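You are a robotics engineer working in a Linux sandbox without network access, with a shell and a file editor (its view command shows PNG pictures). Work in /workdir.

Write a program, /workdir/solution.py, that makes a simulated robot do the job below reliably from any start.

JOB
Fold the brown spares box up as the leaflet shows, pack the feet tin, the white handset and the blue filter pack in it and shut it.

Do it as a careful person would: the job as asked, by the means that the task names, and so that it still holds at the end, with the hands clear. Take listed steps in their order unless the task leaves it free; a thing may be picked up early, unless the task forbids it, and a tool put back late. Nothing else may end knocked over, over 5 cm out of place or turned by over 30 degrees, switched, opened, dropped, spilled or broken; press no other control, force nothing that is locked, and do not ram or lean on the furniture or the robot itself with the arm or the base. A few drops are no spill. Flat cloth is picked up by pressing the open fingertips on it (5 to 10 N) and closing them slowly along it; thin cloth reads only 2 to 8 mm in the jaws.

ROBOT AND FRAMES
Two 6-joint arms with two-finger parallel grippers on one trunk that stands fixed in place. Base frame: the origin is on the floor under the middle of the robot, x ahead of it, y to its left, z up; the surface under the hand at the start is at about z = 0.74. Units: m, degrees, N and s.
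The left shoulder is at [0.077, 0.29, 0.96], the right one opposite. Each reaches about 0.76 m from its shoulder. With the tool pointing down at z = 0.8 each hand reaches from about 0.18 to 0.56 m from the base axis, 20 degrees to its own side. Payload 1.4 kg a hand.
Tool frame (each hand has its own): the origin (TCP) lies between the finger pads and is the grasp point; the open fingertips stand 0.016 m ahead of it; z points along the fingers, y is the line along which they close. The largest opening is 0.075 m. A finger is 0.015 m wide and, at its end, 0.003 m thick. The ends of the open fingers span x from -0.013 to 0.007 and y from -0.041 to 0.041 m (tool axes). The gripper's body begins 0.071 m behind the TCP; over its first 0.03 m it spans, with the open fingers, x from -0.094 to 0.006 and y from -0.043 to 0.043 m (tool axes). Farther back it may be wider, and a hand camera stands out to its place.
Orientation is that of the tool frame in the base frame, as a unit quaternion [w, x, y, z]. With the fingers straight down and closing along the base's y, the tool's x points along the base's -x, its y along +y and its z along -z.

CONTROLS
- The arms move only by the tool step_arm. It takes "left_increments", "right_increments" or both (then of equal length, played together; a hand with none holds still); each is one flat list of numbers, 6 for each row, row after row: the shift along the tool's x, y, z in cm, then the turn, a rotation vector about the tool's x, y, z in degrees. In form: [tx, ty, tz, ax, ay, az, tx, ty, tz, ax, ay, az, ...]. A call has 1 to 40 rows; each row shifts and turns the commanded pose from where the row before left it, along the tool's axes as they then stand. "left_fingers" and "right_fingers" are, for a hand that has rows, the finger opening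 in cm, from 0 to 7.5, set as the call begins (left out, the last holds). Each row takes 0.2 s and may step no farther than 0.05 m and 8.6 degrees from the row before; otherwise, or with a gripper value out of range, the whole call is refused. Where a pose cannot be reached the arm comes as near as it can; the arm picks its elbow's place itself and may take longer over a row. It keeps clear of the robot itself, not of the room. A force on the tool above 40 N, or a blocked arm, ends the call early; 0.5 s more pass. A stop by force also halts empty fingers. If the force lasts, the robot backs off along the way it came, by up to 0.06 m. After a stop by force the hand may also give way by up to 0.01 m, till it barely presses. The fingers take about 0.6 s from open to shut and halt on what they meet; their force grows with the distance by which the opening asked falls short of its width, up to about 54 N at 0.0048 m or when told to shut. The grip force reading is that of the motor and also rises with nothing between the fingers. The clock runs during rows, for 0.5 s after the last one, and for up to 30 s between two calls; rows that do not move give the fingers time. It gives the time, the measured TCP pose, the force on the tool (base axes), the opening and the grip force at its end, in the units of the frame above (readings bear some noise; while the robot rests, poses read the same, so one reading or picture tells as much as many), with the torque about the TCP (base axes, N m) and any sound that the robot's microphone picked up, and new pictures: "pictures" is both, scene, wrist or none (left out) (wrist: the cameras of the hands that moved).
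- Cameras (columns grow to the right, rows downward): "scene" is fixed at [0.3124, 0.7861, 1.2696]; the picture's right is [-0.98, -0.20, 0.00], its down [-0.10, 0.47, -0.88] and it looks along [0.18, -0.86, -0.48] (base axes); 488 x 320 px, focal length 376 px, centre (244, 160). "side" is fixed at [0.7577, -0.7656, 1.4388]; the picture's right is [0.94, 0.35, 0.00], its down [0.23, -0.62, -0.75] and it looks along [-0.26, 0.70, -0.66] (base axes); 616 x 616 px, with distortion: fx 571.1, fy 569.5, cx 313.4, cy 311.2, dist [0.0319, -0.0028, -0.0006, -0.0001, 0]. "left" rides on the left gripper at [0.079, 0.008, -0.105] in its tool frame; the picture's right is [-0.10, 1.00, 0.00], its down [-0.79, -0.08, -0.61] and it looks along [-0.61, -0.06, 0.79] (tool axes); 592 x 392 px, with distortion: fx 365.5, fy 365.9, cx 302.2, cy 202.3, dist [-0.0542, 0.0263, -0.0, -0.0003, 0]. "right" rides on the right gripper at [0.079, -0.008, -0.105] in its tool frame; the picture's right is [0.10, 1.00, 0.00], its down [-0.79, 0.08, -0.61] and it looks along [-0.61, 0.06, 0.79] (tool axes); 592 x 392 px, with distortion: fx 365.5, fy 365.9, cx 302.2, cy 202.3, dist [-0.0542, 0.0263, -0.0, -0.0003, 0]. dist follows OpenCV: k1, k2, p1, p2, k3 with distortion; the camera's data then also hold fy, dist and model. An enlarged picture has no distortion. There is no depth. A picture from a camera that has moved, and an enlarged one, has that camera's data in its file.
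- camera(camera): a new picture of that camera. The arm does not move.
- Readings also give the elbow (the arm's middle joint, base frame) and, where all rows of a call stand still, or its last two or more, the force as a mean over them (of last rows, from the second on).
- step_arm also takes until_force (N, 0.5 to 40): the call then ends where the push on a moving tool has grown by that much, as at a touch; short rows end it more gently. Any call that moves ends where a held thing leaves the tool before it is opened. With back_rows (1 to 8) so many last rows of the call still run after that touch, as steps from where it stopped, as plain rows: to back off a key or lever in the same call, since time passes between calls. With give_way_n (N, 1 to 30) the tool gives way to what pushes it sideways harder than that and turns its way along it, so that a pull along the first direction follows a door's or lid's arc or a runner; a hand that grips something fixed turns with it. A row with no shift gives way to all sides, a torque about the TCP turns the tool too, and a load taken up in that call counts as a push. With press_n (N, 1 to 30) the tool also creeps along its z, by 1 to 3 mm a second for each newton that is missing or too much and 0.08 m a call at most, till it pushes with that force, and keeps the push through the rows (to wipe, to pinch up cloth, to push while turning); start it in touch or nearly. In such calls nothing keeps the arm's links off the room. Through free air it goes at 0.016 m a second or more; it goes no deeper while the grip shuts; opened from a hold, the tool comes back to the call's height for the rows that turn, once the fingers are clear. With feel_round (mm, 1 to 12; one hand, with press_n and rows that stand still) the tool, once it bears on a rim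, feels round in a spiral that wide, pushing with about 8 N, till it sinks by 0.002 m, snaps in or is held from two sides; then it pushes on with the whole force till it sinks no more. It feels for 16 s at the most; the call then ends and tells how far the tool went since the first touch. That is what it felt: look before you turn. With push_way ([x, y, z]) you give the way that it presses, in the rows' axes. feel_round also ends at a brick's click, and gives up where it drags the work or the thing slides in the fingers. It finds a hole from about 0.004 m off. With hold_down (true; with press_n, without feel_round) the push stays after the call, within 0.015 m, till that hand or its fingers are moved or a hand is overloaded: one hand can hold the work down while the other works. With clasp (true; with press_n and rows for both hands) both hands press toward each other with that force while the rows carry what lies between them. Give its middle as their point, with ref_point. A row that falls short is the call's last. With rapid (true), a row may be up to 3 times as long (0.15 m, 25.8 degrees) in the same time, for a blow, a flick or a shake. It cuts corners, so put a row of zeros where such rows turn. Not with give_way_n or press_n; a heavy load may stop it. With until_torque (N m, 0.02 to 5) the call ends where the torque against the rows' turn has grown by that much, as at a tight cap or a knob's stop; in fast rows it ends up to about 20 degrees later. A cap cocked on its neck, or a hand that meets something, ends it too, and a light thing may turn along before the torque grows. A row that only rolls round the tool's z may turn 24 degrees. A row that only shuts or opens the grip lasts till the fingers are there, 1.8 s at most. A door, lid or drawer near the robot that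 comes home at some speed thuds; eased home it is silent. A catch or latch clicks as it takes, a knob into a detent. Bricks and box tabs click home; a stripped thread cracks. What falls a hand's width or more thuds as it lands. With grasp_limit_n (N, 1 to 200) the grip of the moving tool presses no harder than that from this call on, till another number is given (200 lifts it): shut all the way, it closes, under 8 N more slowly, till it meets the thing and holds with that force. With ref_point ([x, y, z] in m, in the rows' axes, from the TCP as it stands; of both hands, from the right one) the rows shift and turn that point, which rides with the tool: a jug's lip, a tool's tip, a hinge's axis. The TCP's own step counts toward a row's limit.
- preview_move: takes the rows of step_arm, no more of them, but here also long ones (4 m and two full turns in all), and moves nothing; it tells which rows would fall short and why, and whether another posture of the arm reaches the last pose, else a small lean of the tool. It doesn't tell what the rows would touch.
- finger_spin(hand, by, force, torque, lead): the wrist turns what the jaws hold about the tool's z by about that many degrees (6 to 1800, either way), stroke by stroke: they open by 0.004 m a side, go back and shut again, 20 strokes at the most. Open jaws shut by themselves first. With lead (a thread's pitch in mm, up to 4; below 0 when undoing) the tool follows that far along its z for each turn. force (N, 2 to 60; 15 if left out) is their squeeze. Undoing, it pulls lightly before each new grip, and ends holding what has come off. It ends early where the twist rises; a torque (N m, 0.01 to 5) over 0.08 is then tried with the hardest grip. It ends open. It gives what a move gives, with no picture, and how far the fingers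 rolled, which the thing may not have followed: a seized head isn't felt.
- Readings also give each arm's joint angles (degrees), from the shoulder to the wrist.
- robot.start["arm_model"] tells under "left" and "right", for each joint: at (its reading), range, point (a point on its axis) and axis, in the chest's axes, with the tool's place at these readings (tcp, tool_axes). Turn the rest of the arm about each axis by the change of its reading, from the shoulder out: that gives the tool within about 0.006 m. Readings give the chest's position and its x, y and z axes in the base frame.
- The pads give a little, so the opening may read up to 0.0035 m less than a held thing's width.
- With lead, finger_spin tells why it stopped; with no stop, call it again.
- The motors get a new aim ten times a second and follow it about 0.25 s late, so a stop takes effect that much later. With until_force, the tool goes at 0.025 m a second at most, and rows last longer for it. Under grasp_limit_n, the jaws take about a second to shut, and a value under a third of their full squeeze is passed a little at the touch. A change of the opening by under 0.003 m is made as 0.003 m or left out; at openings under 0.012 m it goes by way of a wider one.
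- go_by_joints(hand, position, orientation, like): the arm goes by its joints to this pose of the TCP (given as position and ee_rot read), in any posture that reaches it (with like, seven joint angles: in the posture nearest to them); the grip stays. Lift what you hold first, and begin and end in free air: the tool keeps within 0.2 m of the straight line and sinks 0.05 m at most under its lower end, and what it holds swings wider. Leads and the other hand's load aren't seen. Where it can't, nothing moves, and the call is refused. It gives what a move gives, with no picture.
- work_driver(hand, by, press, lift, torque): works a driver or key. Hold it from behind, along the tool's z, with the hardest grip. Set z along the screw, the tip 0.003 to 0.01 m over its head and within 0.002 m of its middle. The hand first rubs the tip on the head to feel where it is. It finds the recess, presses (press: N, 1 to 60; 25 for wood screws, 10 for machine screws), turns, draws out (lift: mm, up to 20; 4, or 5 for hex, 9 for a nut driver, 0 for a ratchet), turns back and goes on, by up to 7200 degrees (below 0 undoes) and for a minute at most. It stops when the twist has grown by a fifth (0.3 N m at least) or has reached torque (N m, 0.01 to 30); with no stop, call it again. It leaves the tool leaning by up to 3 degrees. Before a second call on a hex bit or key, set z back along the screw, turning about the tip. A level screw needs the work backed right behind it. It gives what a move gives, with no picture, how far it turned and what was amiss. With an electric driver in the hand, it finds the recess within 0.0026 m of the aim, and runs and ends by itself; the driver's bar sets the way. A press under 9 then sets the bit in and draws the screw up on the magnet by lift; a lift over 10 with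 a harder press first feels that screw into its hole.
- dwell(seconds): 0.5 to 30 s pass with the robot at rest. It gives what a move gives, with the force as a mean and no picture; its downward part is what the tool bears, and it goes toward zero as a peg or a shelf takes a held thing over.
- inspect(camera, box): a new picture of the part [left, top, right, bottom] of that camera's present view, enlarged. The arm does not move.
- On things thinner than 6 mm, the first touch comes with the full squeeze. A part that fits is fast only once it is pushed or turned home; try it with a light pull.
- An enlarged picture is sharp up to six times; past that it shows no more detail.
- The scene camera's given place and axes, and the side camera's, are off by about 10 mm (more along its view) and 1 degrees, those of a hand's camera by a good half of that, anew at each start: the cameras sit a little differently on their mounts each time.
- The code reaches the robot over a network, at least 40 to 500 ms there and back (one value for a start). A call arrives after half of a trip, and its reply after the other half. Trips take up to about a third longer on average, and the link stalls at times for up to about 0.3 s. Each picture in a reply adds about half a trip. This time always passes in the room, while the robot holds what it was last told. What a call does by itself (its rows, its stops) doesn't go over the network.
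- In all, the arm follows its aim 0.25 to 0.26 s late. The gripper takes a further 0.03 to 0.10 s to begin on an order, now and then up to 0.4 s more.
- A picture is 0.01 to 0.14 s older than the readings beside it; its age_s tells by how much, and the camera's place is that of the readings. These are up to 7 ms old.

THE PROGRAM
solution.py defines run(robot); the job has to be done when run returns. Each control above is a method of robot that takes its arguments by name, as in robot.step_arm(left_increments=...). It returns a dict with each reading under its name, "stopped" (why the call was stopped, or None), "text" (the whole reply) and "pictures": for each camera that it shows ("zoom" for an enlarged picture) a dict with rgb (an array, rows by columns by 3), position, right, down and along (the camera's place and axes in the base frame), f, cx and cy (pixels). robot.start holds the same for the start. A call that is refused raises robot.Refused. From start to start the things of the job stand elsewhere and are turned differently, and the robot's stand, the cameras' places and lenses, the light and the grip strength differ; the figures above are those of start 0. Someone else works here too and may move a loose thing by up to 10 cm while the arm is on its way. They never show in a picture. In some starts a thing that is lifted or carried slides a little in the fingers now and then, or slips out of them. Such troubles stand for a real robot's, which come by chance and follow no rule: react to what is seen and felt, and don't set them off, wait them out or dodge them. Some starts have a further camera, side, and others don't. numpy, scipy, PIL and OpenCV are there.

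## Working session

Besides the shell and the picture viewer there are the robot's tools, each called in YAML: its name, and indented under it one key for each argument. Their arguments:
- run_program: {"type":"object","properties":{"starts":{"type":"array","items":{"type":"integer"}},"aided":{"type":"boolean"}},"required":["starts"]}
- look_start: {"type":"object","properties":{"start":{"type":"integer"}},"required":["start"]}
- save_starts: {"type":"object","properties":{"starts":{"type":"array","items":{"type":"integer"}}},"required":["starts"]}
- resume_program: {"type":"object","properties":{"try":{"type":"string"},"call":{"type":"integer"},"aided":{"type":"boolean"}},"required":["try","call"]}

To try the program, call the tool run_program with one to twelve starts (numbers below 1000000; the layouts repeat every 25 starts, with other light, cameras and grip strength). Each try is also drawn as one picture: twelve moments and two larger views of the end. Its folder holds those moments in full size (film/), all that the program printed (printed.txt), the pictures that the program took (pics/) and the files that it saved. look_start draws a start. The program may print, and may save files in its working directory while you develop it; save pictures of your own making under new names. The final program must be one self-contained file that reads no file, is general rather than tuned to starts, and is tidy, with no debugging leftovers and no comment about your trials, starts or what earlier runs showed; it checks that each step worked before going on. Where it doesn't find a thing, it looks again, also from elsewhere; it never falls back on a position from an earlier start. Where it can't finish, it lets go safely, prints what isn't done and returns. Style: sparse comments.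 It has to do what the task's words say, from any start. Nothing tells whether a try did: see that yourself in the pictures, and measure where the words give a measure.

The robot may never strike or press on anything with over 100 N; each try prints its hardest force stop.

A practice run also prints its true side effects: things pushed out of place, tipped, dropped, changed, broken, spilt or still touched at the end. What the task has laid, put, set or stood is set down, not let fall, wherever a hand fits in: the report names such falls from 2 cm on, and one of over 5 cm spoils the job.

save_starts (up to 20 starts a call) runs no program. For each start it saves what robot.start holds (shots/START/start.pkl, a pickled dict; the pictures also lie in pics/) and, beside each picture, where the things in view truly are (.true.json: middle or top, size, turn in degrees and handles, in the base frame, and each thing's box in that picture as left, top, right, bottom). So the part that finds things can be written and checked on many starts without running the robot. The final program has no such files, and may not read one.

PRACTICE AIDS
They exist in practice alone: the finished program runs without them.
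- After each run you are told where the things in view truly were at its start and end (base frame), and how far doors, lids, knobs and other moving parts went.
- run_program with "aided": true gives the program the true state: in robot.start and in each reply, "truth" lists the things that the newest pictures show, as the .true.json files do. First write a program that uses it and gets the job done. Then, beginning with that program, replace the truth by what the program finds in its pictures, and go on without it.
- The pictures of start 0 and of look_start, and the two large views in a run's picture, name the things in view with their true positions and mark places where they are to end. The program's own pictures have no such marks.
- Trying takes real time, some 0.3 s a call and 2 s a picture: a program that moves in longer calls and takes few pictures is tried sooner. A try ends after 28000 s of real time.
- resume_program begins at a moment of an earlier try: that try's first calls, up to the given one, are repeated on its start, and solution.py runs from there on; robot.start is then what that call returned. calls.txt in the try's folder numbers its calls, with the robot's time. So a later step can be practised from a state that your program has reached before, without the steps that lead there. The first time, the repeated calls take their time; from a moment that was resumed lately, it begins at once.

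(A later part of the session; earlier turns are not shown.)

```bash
        for n,p in (('right side',(.0865,0)),('left side',(-.0865,0)),('back wall',(0,.0865)),('front wall',(0,-.0865))):
            if 'brown spares box '+n in s.fresh:
                d=R2@p;M+=[[1,0,-d[1]],[0,1,d[0]]];r+=list(vec(*T['brown spares box '+n]['pivot'][:2])-b['centre'][:2]-d)
        return np.r_[b['centre'][:2],y+np.pi/2]+np.linalg.lstsq(M,r,rcond=None)[0]
def pl(p): return '%.0f,%.0f,%.1f'%(p[0]*1000,p[1]*1000,wrap(np.degrees(p[2])))
def opt(k,d=None): return globals().get(k,d)
class Dev(Job):
    def __init__(s,robot):
        s.R=Log(robot);super().__init__(s.R);s.marks={};s.n0=0;s.old={};s.looks=[];s.shots=[]
        if opt('SIM'): s.arms.cal={h:np.r_[np.zeros(17),-1,-1] for h in HANDS};SAG[:]=0;PLAY[:]=1e-5;DROOP[:]=0
        if opt('STATE'):
            m=pickle.loads(STATE);s.n0=m['call'];s.arms.__dict__.update(m['arms']);s.R.T=m['T'];s.box.__dict__.update(m['box']);s.__dict__.update(m['job'])
    def n(s): return s.n0+len(s.R.log)-1
    def mark(s,name):
        s.marks[name]=pickle.dumps(dict(call=s.n(),T=s.R.T,arms={k:v for k,v in s.arms.__dict__.items() if k not in('robot','reading')},box=s.box.__dict__,
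            job={k:v for k,v in s.__dict__.items() if k not in('R','arms','box','marks','n0','old','looks','shots')}))
        pickle.dump(s.marks,open('marks.pkl','wb'));print('==',name,s.n())
    def changes(s,place,angles,key):
        d={'at':pl(place),**{short(n):str(round(a)) for n,a in angles.items()}};o=s.old.get(key,{});s.old[key]=d
        return ' '.join(f'{k}={v}' for k,v in d.items() if o.get(k,'0')!=v)
    def true(s,key='t'): return s.changes(s.R.place(),s.R.angles(s.box.mirror),key) if s.R.T else ''
    def adopt(s): s.box.place=s.R.place();s.box.angles.update(s.R.angles(s.box.mirror))
    def views_from(s,poses):
        if opt('SIM'): s.arms.travel(poses,fingers=75,rest=2);return []
        V=super().views_from(poses)
        for v in V: v.n=s.n();s.shots.append(dict(n=s.n(),hand=v.hand,way=v.way,i=len(s.R.log)-1))
        return V
    def survey(s):
        if opt('SIM'):
            s.box.mirror=1 if np.sin(s.R.place()[2])<0 else -1;s.adopt();return
        V=super().survey();print('found',pl(s.box.place),'agree %.2f'%s.box.agreement(V),s.true())
        if s.R.T:
            tie(s.arms,s.box,s.R.place());s.box.refine(V,(3,2));print('tied',pl(s.box.place))
        return V
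    def look(s,*creases):
        before=(s.box.place.copy(),dict(s.box.angles));k=len(s.shots)
        if opt('SIM') or opt('TRUTH'): s.box.follow=lambda *a:s.adopt()
        try: V=super().look(*creases)
        finally:
            s.box.__dict__.pop('follow',0)
            s.looks.append(dict(n=s.n(),shots=s.shots[k:],creases=creases,before=before,after=(s.box.place.copy(),dict(s.box.angles)),true=(s.R.place(),s.R.angles(s.box.mirror)) if s.R.T else None,fresh=s.R.fresh,cal=dict(s.arms.cal),mirror=s.box.mirror))
        off=''
        if s.R.T:
            d=s.box.place-s.R.place();d[2]=np.radians(wrap(np.degrees(d[2])))
            off=' '.join([f'!at{pl(d)}']*bool(np.hypot(*d[:2])>.002 or abs(d[2])>.015)+[f'!{short(n)}={a:.0f}' for n,a in s.R.angles(s.box.mirror).items() if abs(a-s.box.angles[n])>4])
        print(s.n(),'>',s.changes(s.box.place,s.box.angles,'v'),off);s.true()
        if opt('SIM') and opt('SNAP'): SIM.snap(at=(0,.05,.03),fl=560,size=(330,250))
        return V
    def plan(s,stages,**r):
        t=time.time();c=choose(s.arms,s.obstacles,stages,r,s.rng);f=[x.name for x in traceback.extract_stack() if not x.name.startswith(('plan','<'))][-1]
        if opt('VERBOSE') or c.room<20: print('  plan',f,*[f'{k}={v:.2g}' if isinstance(v,float) and abs(v)<1 else f'{k}={v:.0f}' if isinstance(v,float) else v for k,v in vars(c).items() if isinstance(v,(float,str,int))])
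        if c.room<-5: raise Hindered('no room')
        return c
    def go(s,hand,*poses,**k):
        super().go(hand,*poses,**k);f=[x for x in traceback.extract_stack() if x.name in opt('TRACE',())]
        if f: B=s.box.frame;print(' ',s.n(),f[0].name[:5],hand[0],B.local(s.arms.pose(hand)[0]).round(),'w%.0f'%s.arms.opening(hand),np.round(s.arms.reading[hand+'_force']@B.axes),s.true())
def tie(arms,box,place):
    """moves my world frame onto the true one"""
    d=wrap(place[2]-box.place[2],2*np.pi);Rz=rot(2,d)
    for h in HANDS:
        c=arms.cal[h].copy();q=solve_joints(h,vec(.38,.1*HANDS[h],.76),tool_axes(0));want=np.r_[place[:2],0]+Rz@(true_pose(h,q,c)[0]-np.r_[box.place[:2],0])
        c[0]+=d;c[6:9]+=want-true_pose(h,q,c)[0];arms.cal[h]=c
    box.place=place.copy()
def run(robot):
    J=Dev(robot)
    try: body(J)
    except Exception: print(traceback.format_exc()[-400:])
    finally:
        pickle.dump(J.R.log,open('log.pkl','wb'));pickle.dump(dict(shots=J.shots,looks=J.looks,balances=J.balances,cal=J.arms.cal),open('looks.pkl','wb'));print('end',J.n(),J.true('e'))
E
cat > exp/b1.py <<'E'
def body(J):
    steps=dict(survey=J.survey,placed=lambda:J.place_blank(vec(*opt('XY',(.38,.04)),-np.pi/2)*(1,J.box.mirror,J.box.mirror)),sides=J.fold_sides,
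        ears=lambda:[J.fold_ear(k,e) for e in (BACK,FRONT) for k in (NEAR,FAR)],front=J.fold_front,creased=J.crease_lid,shut=J.close)
    for n in opt('STEPS') or steps: steps[n]();J.mark(n)
E
python3 - <<'E'
s=open('/workdir/src/50_sight.py').read()
s=s.replace('''    def balance(self, table_colour):
        self.colours -= np.float32(table_colour)
''','''    def balance(self, table_colour, fingers):
        self.colours -= np.float32(table_colour)
''')
s=s.replace('''        self.table = band(warm, -0.15, 0.14, 0.12) * band(light, -0.9, 1, 0.4)
''','''        self.table = band(warm, -0.15, 0.14, 0.12) * band(light, -0.9, 1, 0.4)
        self.clear = cv2.fillPoly(np.ones_like(self.card), fingers, 0)
        self.card *= self.clear
        self.table *= self.clear
''')
s=s.replace('''VIEW_NOISE =''','''def camera_balance(views):
    """The table's colour in a camera, and the outlines of the fingers, which are dark in every view."""
    colour = np.median([view.table_colour() for view in views], axis=0)
    dark = np.percentile([view.colours[..., 0] for view in views], 85, axis=0) < colour[0] - 0.8
    fingers = cv2.dilate(cv2.erode(np.uint8(dark), np.ones((3, 3))), np.ones((11, 11)))
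    return colour, list(cv2.findContours(fingers, cv2.RETR_EXTERNAL, cv2.CHAIN_APPROX_TC89_L1)[0])


VIEW_NOISE =''')
s=s.replace('''    def agreement(self''','''    def discover(self, views, arms):
        """Finds the flat blank anywhere on the table and calibrates the arms on it."""
        self.search(views[12:20], 0.28, 180)
        self.mirror = 1 if np.sin(self.place[2]) < 0 else -1
        self.refine(views, (40, 40, 30, 30, 20, 12, 6, 3, 2, 2), arms)

    def agreement(self''')
open('/workdir/src/50_sight.py','w').write(s)
E
(echo "VERBOSE=0"; cat exp/b1.py) | tools/build.sh; python3 tools/dry.py "mu=(.8,.5,1)"
```

```text
== survey 0
12 > at=394,16,-81.6 
24 > at=382,32,-85.0 
36 > at=381,37,-86.7 
48 > at=380,38,-87.2 
== placed 48
 plan pinch left 90 y=-3 pitch=-2 room=-2
70 > at=377,38,-86.7 sN=12 
 plan pinch left 90 y=4 pitch=-2 room=-5
92 > at=376,38,-86.5 sN=24 
 plan pinch left 90 y=-5 pitch=-4 room=-5
raising a side: no room
94 > 
 plan pinch left 90 y=4 pitch=-3 room=-5
raising a side: no room
96 > 
 plan pinch left 90 y=-0.13 pitch=-3 room=-5
raising a side: no room
98 > 
 plan pinch left 90 y=-4 pitch=-4 room=-5
raising a side: no room
100 > 
 plan pinch left 90 y=0 pitch=-3 room=-5
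raising a side: no room
102 > 
 plan pinch left 90 y=-1 pitch=-4 room=-5
raising a side: no room
104 > 
self.repeat("raising a side", lambda: self.pinch(side, WALL, (-40, 0, 40, 3), 135),
 ~~~~~~~~~~~^^^^^^^^^^^^^^^^^^^^^^^^^^^^^^^^^^^^^^^^^^^^^^^^^^^^^^^^^^^^^^^^^^^^^^^^
 lambda: angles[side] > 50, [side], tries=8)
 ^^^^^^^^^^^^^^^^^^^^^^^^^^^^^^^^^^^^^^^^^^^
 File "/workdir/solution.py", line 923, in repeat
 raise Failed(what)
<run_path>.Failed: raising a side

end 104 at=376,38,-86.5 sN=24
sim 101 s in 15
```

```bash
cd /workdir && ls -la . src exp tools old && wc -l src/*
```

```text
.:
total 128
drwxr-xr-x 12 agent agent  4096 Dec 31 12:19 .
drwxr-xr-x 22 root  root   4096 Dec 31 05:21 ..
drwxr-xr-x  2 agent agent  4096 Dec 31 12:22 __pycache__
drwxr-xr-x  2 agent agent  4096 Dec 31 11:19 exp
drwxr-xr-x  2 agent agent  4096 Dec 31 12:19 old
drwxr-xr-x  2 agent agent  4096 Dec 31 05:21 pics
drwxr-xr-x 47 agent agent  4096 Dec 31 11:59 runs
drwxr-xr-x 27 agent agent  4096 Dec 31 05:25 shots
-rw-r--r--  1 agent agent 69186 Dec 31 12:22 solution.py
drwxr-xr-x  2 agent agent  4096 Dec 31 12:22 src
drwxr-xr-x  3 agent agent  4096 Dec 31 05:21 start0
drwxr-xr-x  2 agent agent  4096 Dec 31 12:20 tools
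drwxr-xr-x  2 agent agent  4096 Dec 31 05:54 view

exp:
total 116
drwxr-xr-x  2 agent agent  4096 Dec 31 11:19 .
drwxr-xr-x 12 agent agent  4096 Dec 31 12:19 ..
-rw-r--r--  1 agent agent   349 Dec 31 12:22 b1.py
-rw-r--r--  1 agent agent   592 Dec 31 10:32 b2.py
-rw-r--r--  1 agent agent   995 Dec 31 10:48 b3.py
-rw-r--r--  1 agent agent  2285 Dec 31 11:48 b4.py
-rw-r--r--  1 agent agent   622 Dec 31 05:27 base0.py
-rw-r--r--  1 agent agent  6423 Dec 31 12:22 dev.py
-rw-r--r--  1 agent agent  1044 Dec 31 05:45 e1.py
-rw-r--r--  1 agent agent  2300 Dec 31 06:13 e2.py
-rw-r--r--  1 agent agent  8158 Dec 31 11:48 e3.py
-rw-r--r--  1 agent agent 13807 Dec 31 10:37 e4.py
-rw-r--r--  1 agent agent  2670 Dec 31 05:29 kin.py
-rw-r--r--  1 agent agent 44864 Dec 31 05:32 pnp0.pkl

old:
total 68
drwxr-xr-x  2 agent agent  4096 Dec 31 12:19 .
drwxr-xr-x 12 agent agent  4096 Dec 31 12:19 ..
-rw-r--r--  1 agent agent  6555 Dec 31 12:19 10_kin.py
-rw-r--r--  1 agent agent  7414 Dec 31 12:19 20_motion.py
-rw-r--r--  1 agent agent  3996 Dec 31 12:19 30_plan.py
-rw-r--r--  1 agent agent   592 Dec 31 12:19 b2.py
-rw-r--r--  1 agent agent   995 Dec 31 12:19 b3.py
-rw-r--r--  1 agent agent  2285 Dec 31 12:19 b4.py
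-rw-r--r--  1 agent agent  1609 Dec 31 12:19 dev.py
-rw-r--r--  1 agent agent  8158 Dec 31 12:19 e3.py
-rw-r--r--  1 agent agent 13807 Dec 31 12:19 e4.py

src:
total 84
drwxr-xr-x  2 agent agent  4096 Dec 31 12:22 .
drwxr-xr-x 12 agent agent  4096 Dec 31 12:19 ..
-rw-r--r--  1 agent agent  7042 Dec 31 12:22 10_kin.py
-rw-r--r--  1 agent agent  7537 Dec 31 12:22 20_motion.py
-rw-r--r--  1 agent agent  5941 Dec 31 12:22 30_plan.py
-rw-r--r--  1 agent agent  5452 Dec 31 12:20 40_box.py
-rw-r--r--  1 agent agent 10136 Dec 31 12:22 50_sight.py
-rw-r--r--  1 agent agent  5931 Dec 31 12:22 60_work.py
-rw-r--r--  1 agent agent 17381 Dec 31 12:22 70_fold.py
-rw-r--r--  1 agent agent  2984 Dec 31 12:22 80_job.py

tools:
total 88
drwxr-xr-x  2 agent agent  4096 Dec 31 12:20 .
drwxr-xr-x 12 agent agent  4096 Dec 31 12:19 ..
-rwxr-xr-x  1 agent agent   105 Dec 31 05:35 build.sh
-rw-r--r--  1 agent agent  1058 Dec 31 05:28 cam.py
-rw-r--r--  1 agent agent  2292 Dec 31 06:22 colfit.py
-rw-r--r--  1 agent agent  2457 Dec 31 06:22 colfit2.py
-rw-r--r--  1 agent agent  2314 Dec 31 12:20 design.py
-rw-r--r--  1 agent agent   484 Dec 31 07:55 dry.py
-rwxr-xr-x  1 agent agent   128 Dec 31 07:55 last.sh
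-rw-r--r--  1 agent agent   553 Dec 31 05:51 lib.py
-rw-r--r--  1 agent agent   809 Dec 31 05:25 mont.py
-rw-r--r--  1 agent agent   666 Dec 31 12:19 old005.py
-rw-r--r--  1 agent agent  3660 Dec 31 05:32 pnp0.py
-rw-r--r--  1 agent agent  3001 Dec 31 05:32 pnp1.py
-rw-r--r--  1 agent agent  2089 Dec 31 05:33 pnp2.py
-rw-r--r--  1 agent agent   229 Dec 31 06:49 resume.py
-rw-r--r--  1 agent agent 13646 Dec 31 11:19 sim.py
-rw-r--r--  1 agent agent   639 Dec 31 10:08 sweep.py
-rwxr-xr-x  1 agent agent   126 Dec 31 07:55 tidy.sh
  210 src/10_kin.py
  153 src/20_motion.py
  116 src/30_plan.py
  109 src/40_box.py
  196 src/50_sight.py
  139 src/60_work.py
  309 src/70_fold.py
   55 src/80_job.py
 1287 total
```

```bash
cd /workdir && cat src/10_kin.py src/20_motion.py src/30_plan.py
```

```text
from types import SimpleNamespace

import cv2
import numpy as np
from scipy.spatial.distance import cdist
from scipy.spatial.transform import Rotation

TABLE = 0.74
HANDS = {"left": 1, "right": -1}
UP = np.array([0.0, 0.0, 1.0])


class Failed(Exception):
    """A step of the job could not be done."""


class Hindered(Exception):
    """A move could not be made or was stopped; the step may be tried again."""


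def vec(*values):
    return np.array(values, float)


def unit(v):
    return np.asarray(v, float) / (np.linalg.norm(v) + 1e-12)


def cross(a, b):
    return vec(a[1] * b[2] - a[2] * b[1], a[2] * b[0] - a[0] * b[2], a[0] * b[1] - a[1] * b[0])


def sind(degrees):
    return np.sin(np.radians(degrees))


def cosd(degrees):
    return np.cos(np.radians(degrees))


def polar(length, degrees):
    return length * vec(cosd(degrees), sind(degrees))


def bearing(v):
    return np.degrees(np.arctan2(v[1], v[0]))


def wrap(degrees, period=360.0):
    return (degrees + period / 2) % period - period / 2


def rot(axis, angle):
    c, s = np.cos(angle), np.sin(angle)
    i, j = (axis + 1) % 3, (axis + 2) % 3
    R = np.eye(3)
    R[i, i] = R[j, j] = c
    R[j, i], R[i, j] = s, -s
    return R


def exp_rot(w):
    return cv2.Rodrigues(np.array(w, float))[0]


def log_rot(R):
    return Rotation.from_matrix(R).as_rotvec()


def between(a, b, t):
    """The pose a fraction t of the way from pose a to pose b."""
    return a[0] + (b[0] - a[0]) * t, a[1] @ exp_rot(log_rot(a[1].T @ b[1]) * t)


def raised(pose, height):
    return pose[0] + UP * height, pose[1]


# ---------------------------------------------------------------- arm model
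# Poses are (point, axes); the point is the middle between the fingertips.

TIP = vec(0.001, 0.0, 0.016)
JOINT_LOW = np.radians([-140, -88, 16, -88, -88, -118])
JOINT_HIGH = np.radians([140, 118, 175, 88, 88, 118])
JOINT_AXES = (2, 1, 1, 1, 2, 0)
LINKS = np.array([[0.02, 0, 0], [0, 0, 0.264], [0.245, 0, 0.06], [0.0741, 0, 0], [0, 0, 0],
                  [0.1663 + TIP[2], 0, -0.044 - TIP[0]]])
FLANGE = np.array([[0, 0, 1.0], [0, 1, 0], [-1, 0, 0]])


def arm_base(hand):
    return vec(0.06, 0.3 * HANDS[hand], 0.96)


def chain(hand, q):
    """Joint points, joint axes and the tool's pose."""
    p, R, points, axes = arm_base(hand), np.eye(3), [], []
    for axis, angle, link in zip(JOINT_AXES, q - vec(0, 0, np.pi / 2, 0, 0, 0), LINKS):
        points.append(p)
        axes.append(R[:, axis])
        R = R @ rot(axis, angle)
        p = p + R @ link
    return np.array(points), np.array(axes), p, R @ FLANGE


def solve_joints(hand, p, R):
    """Closed-form inverse of chain; out of reach shows as an elbow below its limit."""
    wrist = p - R @ (TIP + (0.044, 0, 0.1663)) - arm_base(hand)
    turn = np.arctan2(wrist[1], wrist[0])
    local = rot(2, -turn) @ R @ FLANGE.T
    swing = np.arcsin(np.clip(local[1, 0], -1, 1))
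    pitch = np.arctan2(-local[2, 0], local[0, 0])
    rest = rot(2, -swing) @ rot(1, -pitch) @ local
    r = np.hypot(wrist[0], wrist[1]) - LINKS[0, 0] - LINKS[3, 0] * np.cos(pitch)
    z = wrist[2] + LINKS[3, 0] * np.sin(pitch)
    upper, fore = LINKS[1, 2], np.linalg.norm(LINKS[2])
    c = (r * r + z * z - upper ** 2 - fore ** 2) / (2 * upper * fore)
    bend = np.arccos(np.clip(c, -1, 1)) - 3 * max(c - 1, 0)
    shoulder = np.arctan2(r, z) - np.arctan2(fore * np.sin(bend), upper + fore * np.cos(bend))
    elbow = bend + np.arctan2(LINKS[2, 2], LINKS[2, 0])
    return vec(turn, shoulder, elbow, pitch - shoulder - elbow + np.pi / 2, swing,
               np.arctan2(rest[2, 1], rest[1, 1]))


def gravity_load(hand, q):
    P, A, _, R = chain(hand, q)
    masses = ((1.2, (P[1] + P[2]) / 2), (0.85, (P[2] + P[3]) / 2), (0.8, P[4]),
              (0.6, P[4] + 0.06 * R[:, 2]))
    load = np.zeros(6)
    for j in range(1, 5):
        lever = sum(m * (c - P[j]) for m, c in masses[j - 1:])
        load[j] = 9.81 * (A[j, 1] * lever[0] - A[j, 0] * lever[1])
    return load


def friction_band(hand, q):
    """How far each joint trails its command while it moves."""
    return np.radians(vec(0.35, 0.2 + 0.16 * abs(gravity_load(hand, q)[1]), 0.95, 1.2, 0.92, 0.97))


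# Calibration: joint offsets, base shift, base tilt, camera shift, camera turn, sag, play.
ARM_SIGMA = np.r_[np.radians([1, 1, 1, 4, 4, 4]), [0.015] * 3, [0.012] * 2, [0.006] * 3,
                  [0.011] * 3, 0.5, 0.4]
SAG = np.radians([0, 0.05, 0.06, 0.45, 0.4, 0])
PLAY = np.radians([0.17, 0.1, 0.02, 0.06, 0.12, 0.06])


def true_pose(hand, q, cal, way=0.0):
    """The tool's pose for motor angles q; way is the direction each joint last moved in."""
    load = gravity_load(hand, q) - vec(0, 9, 4.5, 0, 0, 0)
    _, _, p, R = chain(hand, q + cal[:6] + SAG * (1 + cal[17]) * load - PLAY * (1 + cal[18]) * way)
    tilt, centre = exp_rot((cal[9], cal[10], 0)), vec(0.35, 0.1 * HANDS[hand], 0.8)
    return centre + tilt @ (p - centre) + cal[6:9], tilt @ R


def motor_joints(hand, pose, cal):
    p, R = pose
    for _ in range(5):
        q = solve_joints(hand, p, R) - cal[:6]
        if q[2] + cal[2] < JOINT_LOW[2]:
            break
        got_p, got_R = true_pose(hand, q, cal)
        if np.linalg.norm(pose[0] - got_p) < 1e-4:
            break
        p, R = p + pose[0] - got_p, pose[1] @ got_R.T @ R
    return q


def joint_margin(q):
    room = np.minimum(q - JOINT_LOW, JOINT_HIGH - q)
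    room[2] = (room[2] - 0.1) / 2
    return np.degrees(room.min())


def tool_axes(heading, lean=0.0, toward=0.0):
    """Fingers down with their flared side toward heading, then leant to point toward a bearing."""
    t = np.radians(toward)
    return (exp_rot(np.radians(lean) * vec(np.sin(t), -np.cos(t), 0))
            @ rot(2, np.radians(heading)) @ np.diag([-1.0, 1, -1]))


class Frame:
    """Level axes on the table, in mm and degrees; they may be mirrored."""

    def __init__(self, origin, ex, ey):
        self.origin, self.axes = origin, np.column_stack([ex, ey, UP])
        self.mirror = np.sign(cross(ex, ey)[2])

    def at(self, x, y, z=0.0):
        return self.world(vec(x, y, z))

    def world(self, points):
        return self.origin + points @ self.axes.T / 1000

    def local(self, point):
        return 1000 * (point - self.origin) @ self.axes

    def sub(self, x, y, ex, ey):
        return Frame(self.at(x, y), self.axes[:, :2] @ ex, self.axes[:, :2] @ ey)

    def pose(self, x, y, z, heading, lean_x=0.0, lean_y=0.0, aside=0.0, push=(0, 0, 0), share=1.0):
        """Flared side toward heading, fingers pointing along x and y by the leans.

        With aside, the tool's middle lies that far from the point along the closing line, toward x.
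        """
        heading, lean_x, lean_y = np.radians([heading, lean_x, lean_y])
        R = self.axes @ rot(1, -lean_x) @ rot(0, lean_y) @ rot(2, heading) * (-1, self.mirror, -1)
        shift = -np.sign(np.sin(heading)) * self.mirror * aside / 1000 * R[:, 1]
        force = self.axes @ push
        return self.at(x, y, z) + shift, R, np.r_[force, share * cross(force, shift)]


# ---------------------------------------------------------------- motion

STIFFNESS = vec(75, 75, 75, 20, 11, 11)
DROOP = np.radians([0, 0.12, 0.25, 0, 0, 0])
NO_PUSH = np.zeros(6)


def joint_load(hand, q, push):
    """The joint torques that give a force and a torque at the fingertips."""
    points, axes, p, _ = chain(hand, q)
    return np.cross(axes, p - points) @ push[:3] + axes @ push[3:]


class Arms:
    """Moves both tools along true paths, leading each joint by its friction."""

    def __init__(self, robot):
        self.robot = robot
        self.reading = robot.start
        self.cal = {h: np.zeros(len(ARM_SIGMA)) for h in HANDS}
        self.command = {h: self.read_pose(h) for h in HANDS}
        self.way = {h: np.zeros(6) for h in HANDS}
        self.goal = {h: None for h in HANDS}
        self.aimed = {h: self.joints(h) for h in HANDS}
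        self.leading = {h: np.zeros(6) for h in HANDS}
        self.adrift = set()
        self.heard = ""

    def read_pose(self, hand):
        return chain(hand, self.joints(hand))[2:]

    def joints(self, hand):
        """The joint readings, refined by the finer position reading."""
        a = self.reading[hand + "_joint angles"]
        side = HANDS[hand]
        q = np.radians([-side * a[0], a[1], a[3], a[4], side * (a[5] - 90), -side * a[6]])
        points, axes, p, R = chain(hand, q)
        J = np.cross(axes, p - points)
        return q + J @ np.linalg.solve(J.T @ J, self.reading[hand + "_position"] + R @ TIP - p)

    def pose(self, hand):
        q = self.joints(hand)
        if self.goal[hand]:
            q = q - SAG * joint_load(hand, q, self.goal[hand][2])
        return true_pose(hand, q, self.cal[hand], self.way[hand])

    def opening(self, hand):
        return 1000 * self.reading[hand + "_gripper_width"]

    def send(self, commands, insist=False, **options):
        """Plays equally long lists of commanded poses, split to fit the limits of a row."""
        rows = {h: [] for h in commands}
        ends = []
        last = {h: self.command[h] for h in commands}
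        for i in range(len(next(iter(commands.values())))):
            parts = int(max(max(np.linalg.norm(c[i][0] - last[h][0]) / 0.045,
                                np.linalg.norm(log_rot(last[h][1].T @ c[i][1])) / 0.145)
                            for h, c in commands.items())) + 1
            first = dict(last)
            for k in range(1, parts + 1):
                for h, c in commands.items():
                    (p0, R0), (p, R) = last[h], between(first[h], c[i], k / parts)
                    shift = R0.T @ (p - R @ TIP - p0 + R0 @ TIP)
                    rows[h].append(np.r_[100 * shift, np.degrees(log_rot(R0.T @ R))])
                    last[h] = (p, R)
                ends.append(dict(last))
        for i in range(0, len(ends), 40):
            before = {h: self.joints(h) for h in HANDS}
            call = {h + "_increments": np.ravel(r[i:i + 40]).tolist() for h, r in rows.items()}
            check = "" if insist else self.robot.preview_move(**call)["text"]
            if "fall short" in check:
                self.goal.update(dict.fromkeys(commands))
                raise Hindered(check)
            self.reading = self.robot.step_arm(**call, **options)
            self.heard += self.reading.get("heard") or ""
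            self.command.update(ends[min(i + 40, len(ends)) - 1])
            for h in HANDS:
                self.way[h] = np.clip(self.way[h] + (self.joints(h) - before[h]) / PLAY, -1, 1)
                trail = solve_joints(h, *self.command[h]) - self.joints(h)
                sliding = np.abs(trail) > 0.6 * friction_band(h, self.joints(h))
                moved = np.abs(self.joints(h) - before[h]) > 0.003
                self.way[h] = np.where(sliding & moved, np.sign(trail), self.way[h])
            if self.reading["stopped"]:
                self.command = {h: self.read_pose(h) for h in HANDS}
                self.goal = {h: None for h in HANDS}
                self.adrift = set(HANDS)
                raise Hindered(self.reading["stopped"])

    def lead(self, hand, pose, push):
        """The command that makes the soft joints reach a pose and push with a force."""
        q = motor_joints(hand, pose, self.cal[hand])
        if joint_margin(q) < -4:
            raise Hindered(f"a pose is out of the {hand} hand's reach")
        moving = np.abs(q - self.aimed[hand]) > 0.001
        self.leading[hand] = np.where(moving, np.sign(q - self.aimed[hand]), self.leading[hand])
        self.aimed[hand] = np.where(moving, q, self.aimed[hand])
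        aim = (q + self.leading[hand] * (0.85 * friction_band(hand, q) + PLAY) - DROOP
               + joint_load(hand, q, push) * (1 / STIFFNESS + SAG))
        return chain(hand, np.clip(aim, JOINT_LOW + 0.03, JOINT_HIGH - 0.03))[2:]

    def anchor(self, hand):
        """A stop leaves the command only roughly known; this sets it afresh, in free air."""
        p, R = self.command[hand]
        try:
            self.reading = self.robot.go_by_joints(
                hand=hand, position=(p - R @ TIP).tolist(),
                orientation=np.roll(Rotation.from_matrix(R).as_quat(), 1).tolist(),
                like=list(self.reading[hand + "_joint angles"]))
        except self.robot.Refused:
            return
        self.adrift.discard(hand)

    def travel(self, goals, **options):
        """Goes through free air by the joints, so that no wrist turns past its limit."""
        paths = {}
        for h, goal in goals.items():
            if h in self.adrift:
                self.anchor(h)
            start = (self.goal[h] or self.pose(h))[:2]
            q0, q1 = (motor_joints(h, pose[:2], self.cal[h]) for pose in (start, goal))
            paths[h] = []
            for t in (0.2, 0.4, 0.6, 0.8):
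                paths[h].append(true_pose(h, q0 + t * (q1 - q0), self.cal[h]))
            paths[h].append(goal)
        self.move(paths, step=0.04, turn=8, **options)

    def bear(self, hand, push, pose=None, **options):
        """Pushes from where the hand stands, or from a pose close by."""
        self.goal[hand] = (*(pose or self.pose(hand))[:2], np.r_[push, 0, 0, 0][:6])
        self.aimed[hand] = motor_joints(hand, self.goal[hand][:2], self.cal[hand])
        self.leading[hand] = np.zeros(6)
        self.move({hand: [self.goal[hand]]}, **options)

    def move(self, paths, step=0.03, turn=6.0, rest=1, fingers=None, **options):
        """Moves each hand through its waypoints (point, axes[, push]); the hands share the legs."""
        commands = {h: [] for h in paths}
        last = {h: self.goal[h] or (*self.pose(h), NO_PUSH) for h in paths}
        for i in range(max(len(w) for w in paths.values())):
            to = {h: (*w[min(i, len(w) - 1)], NO_PUSH)[:3] for h, w in paths.items()}
            n = int(max(max(np.linalg.norm(to[h][0] - last[h][0]) / step,
                            np.degrees(np.linalg.norm(log_rot(last[h][1].T @ to[h][1]))) / turn)
                        for h in paths)) + 1
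            for h in paths:
                for t in np.arange(1, n + 1) / n:
                    push = last[h][2] + t * (to[h][2] - last[h][2])
                    commands[h].append(self.lead(h, between(last[h], to[h], t), push))
            last = to
        self.goal.update(last)
        options.update({h + "_fingers": float(np.clip(fingers, 0, 75)) / 10
                        for h in paths if fingers is not None})
        self.send({h: c + c[-1:] * rest for h, c in commands.items()}, **options)


# ---------------------------------------------------------------- choosing postures

HAND_BALLS = np.array([[-10, 35, -12, 6], [-10, -35, -12, 6], [40, 38, -76, 6], [40, -38, -76, 6],
                       [-92, 20, -77, 12], [-92, -20, -77, 12], [-48, 0, -135, 36],
                       [87, 0, -135, 18], [-45, 0, -182, 36]]) / 1000
BALL_RADII = np.r_[HAND_BALLS[:, 3], 0.035, 0.052, 0.04]


def arm_room(hand, poses, opening, cal):
    """For many poses at once: the joints' margin in degrees, and balls that cover the arm."""
    p, R = np.array([w[0] for w in poses]) - cal[6:9], np.array([w[1] for w in poses])
    wrist = p - R @ (TIP + (0.044, 0, 0.1663))
    reach = wrist - arm_base(hand)
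    span = np.hypot(reach[:, 0], reach[:, 1])
    out = reach * (1, 1, 0) / span[:, None]
    side = np.cross(UP, out)
    swing = np.arcsin(np.clip((R[:, :, 2] * side).sum(1), -1, 1))
    pitch = np.arctan2(-R[:, 2, 2], (R[:, :, 2] * out).sum(1))
    along = np.cos(pitch)[:, None] * out - np.sin(pitch)[:, None] * UP
    back = np.cross(along, side)
    roll = np.arctan2((R[:, :, 1] * back).sum(1), -(R[:, :, 0] * back).sum(1))
    r = span - LINKS[0, 0] - LINKS[3, 0] * np.cos(pitch)
    z = reach[:, 2] + LINKS[3, 0] * np.sin(pitch)
    upper, fore = LINKS[1, 2], np.linalg.norm(LINKS[2])
    c = (r * r + z * z - upper ** 2 - fore ** 2) / (2 * upper * fore)
    bend = np.arccos(np.clip(c, -1, 1)) - 3 * np.maximum(c - 1, 0)
    shoulder = np.arctan2(r, z) - np.arctan2(fore * np.sin(bend), upper + fore * np.cos(bend))
    elbow = bend + np.arctan2(LINKS[2, 2], LINKS[2, 0])
    q = np.c_[0 * r, shoulder, elbow, pitch - shoulder - elbow + np.pi / 2, swing, roll] - cal[:6]
    room = np.minimum(q - JOINT_LOW, JOINT_HIGH - q)
    room[:, 2] = (room[:, 2] - 0.1) / 2
    local = HAND_BALLS[:, :3] + np.sign(HAND_BALLS[:, 1:2]) * vec(0, opening / 2000, 0)
    knuckle = wrist - 0.068 * along
    forearm = np.sin(shoulder + bend)[:, None] * out + np.cos(shoulder + bend)[:, None] * UP
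    balls = np.concatenate([p[:, None] + local @ R.transpose(0, 2, 1),
                            np.stack([wrist + 0.068 * back, knuckle, knuckle - 0.12 * forearm], 1)], 1)
    return np.degrees(room.min(1)), balls


def finger_points(pose, opening):
    """Points along the fingers' outer edges."""
    up = np.arange(0.0, 71.0, 5.0)
    thickness, flare = np.interp(up, (0, 27, 66), (2, 6.5, 23)), np.interp(up, (0, 50, 70), (6, 56, 95))
    lines = [np.c_[x, side * (y + opening / 2), -up] for side in (1, -1)
             for x, y in ((6 + 0 * up, thickness), (-flare, np.minimum(thickness, 5)))]
    return pose[0] + np.concatenate(lines) @ pose[1].T / 1000


def room_in_box(frame, pose, opening):
    """How far the fingers stay from the walls, in mm."""
    points = frame.local(finger_points(pose, opening))
    return np.min((81, 77) - np.abs(points[points[:, 2] < WALL + 7, :2]), initial=50)


def led_poses(hand, poses):
    """The commands lie beyond the poses that push hard, and need room as well."""
    led = []
    for p, R, *push in poses:
        if push and np.abs(push[0]).max() > 8:
            q = solve_joints(hand, p, R)
            led.append(chain(hand, q + joint_load(hand, q, push[0]) / STIFFNESS)[2:])
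    return led


def tightness(arms, obstacles, stage):
    """The least room, in mm, that the hands' (poses, opening) leave; a degree counts as 2.5 mm."""
    if not isinstance(stage, dict):
        return stage
    room, covers = [], []
    for hand, (poses, opening) in stage.items():
        margin, balls = arm_room(hand, poses + led_poses(hand, poses), opening, arms.cal[hand])
        margin[len(poses):] += 4
        plinth = np.maximum(np.maximum(balls - (0.162, 0.47, 0.88), (-1, -0.47, 0.76) - balls), 0)
        room += [2.5 * margin.min(), 1000 * (np.linalg.norm(plinth, axis=2) - BALL_RADII).min() - 8,
                 1000 * (balls[:len(poses), 2:, 2] - BALL_RADII[2:] - TABLE).min()]
        covers.append(balls.reshape(-1, 3))
        if len(obstacles):
            body = balls[:len(poses), 2:].reshape(-1, 3) + arms.cal[hand][6:9]
            room.append(1000 * (cdist(body, obstacles).min(1) - np.resize(BALL_RADII[2:], len(body))).min())
    if len(covers) == 2:
        a, b = [np.resize(BALL_RADII, len(c)) for c in covers]
        room.append(1000 * (cdist(*covers) - a[:, None] - b).min() - 10)
    return min(room)


def choose(arms, obstacles, stages, ranges, rng, enough=25.0):
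    """Picks the values that leave the arms most room in all the stages that they give.

    A range is (low, liked, high, cost of straying) or a dict of options and their costs.
    """
    bounds = [(0, 0, len(r) - 1e-6, 0) if isinstance(r, dict) else r for r in ranges.values()]
    low, liked, high, weight = np.array(bounds, float).T

    def judged(x):
        cost = weight @ ((x - liked) / np.maximum(high - liked, liked - low).clip(1e-6)) ** 2
        choice = SimpleNamespace(**dict(zip(ranges, x)))
        for (name, options), value in zip(ranges.items(), x):
            if isinstance(options, dict):
                option = list(options)[int(value)]
                setattr(choice, name, option)
                cost += options[option]
        choice.room = min(tightness(arms, obstacles, stage) for stage in stages(choice))
        return cost - min(choice.room, enough), x, choice

    tried = [judged(liked)]
    if tried[0][2].room >= enough:
        return tried[0][2]
    tried += [judged(x) for x in rng.uniform(low, high, (25 * len(low), len(low)))]
    for spread, kept in ((0.25, 12), (0.2, 8), (0.15, 4), (0.1, 2), (0.06, 1), (0.03, 1)):
        tried = sorted(tried, key=lambda t: t[0])[:kept]
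        for i in np.arange(12 * len(low)) % kept:
            change = spread * (high - low) * rng.normal(size=len(low)) * (rng.random(len(low)) < 0.5)
            tried[i] = min(tried[i], judged(np.clip(tried[i][1] + change, low, high)), key=lambda t: t[0])
    return tried[0][2]
```

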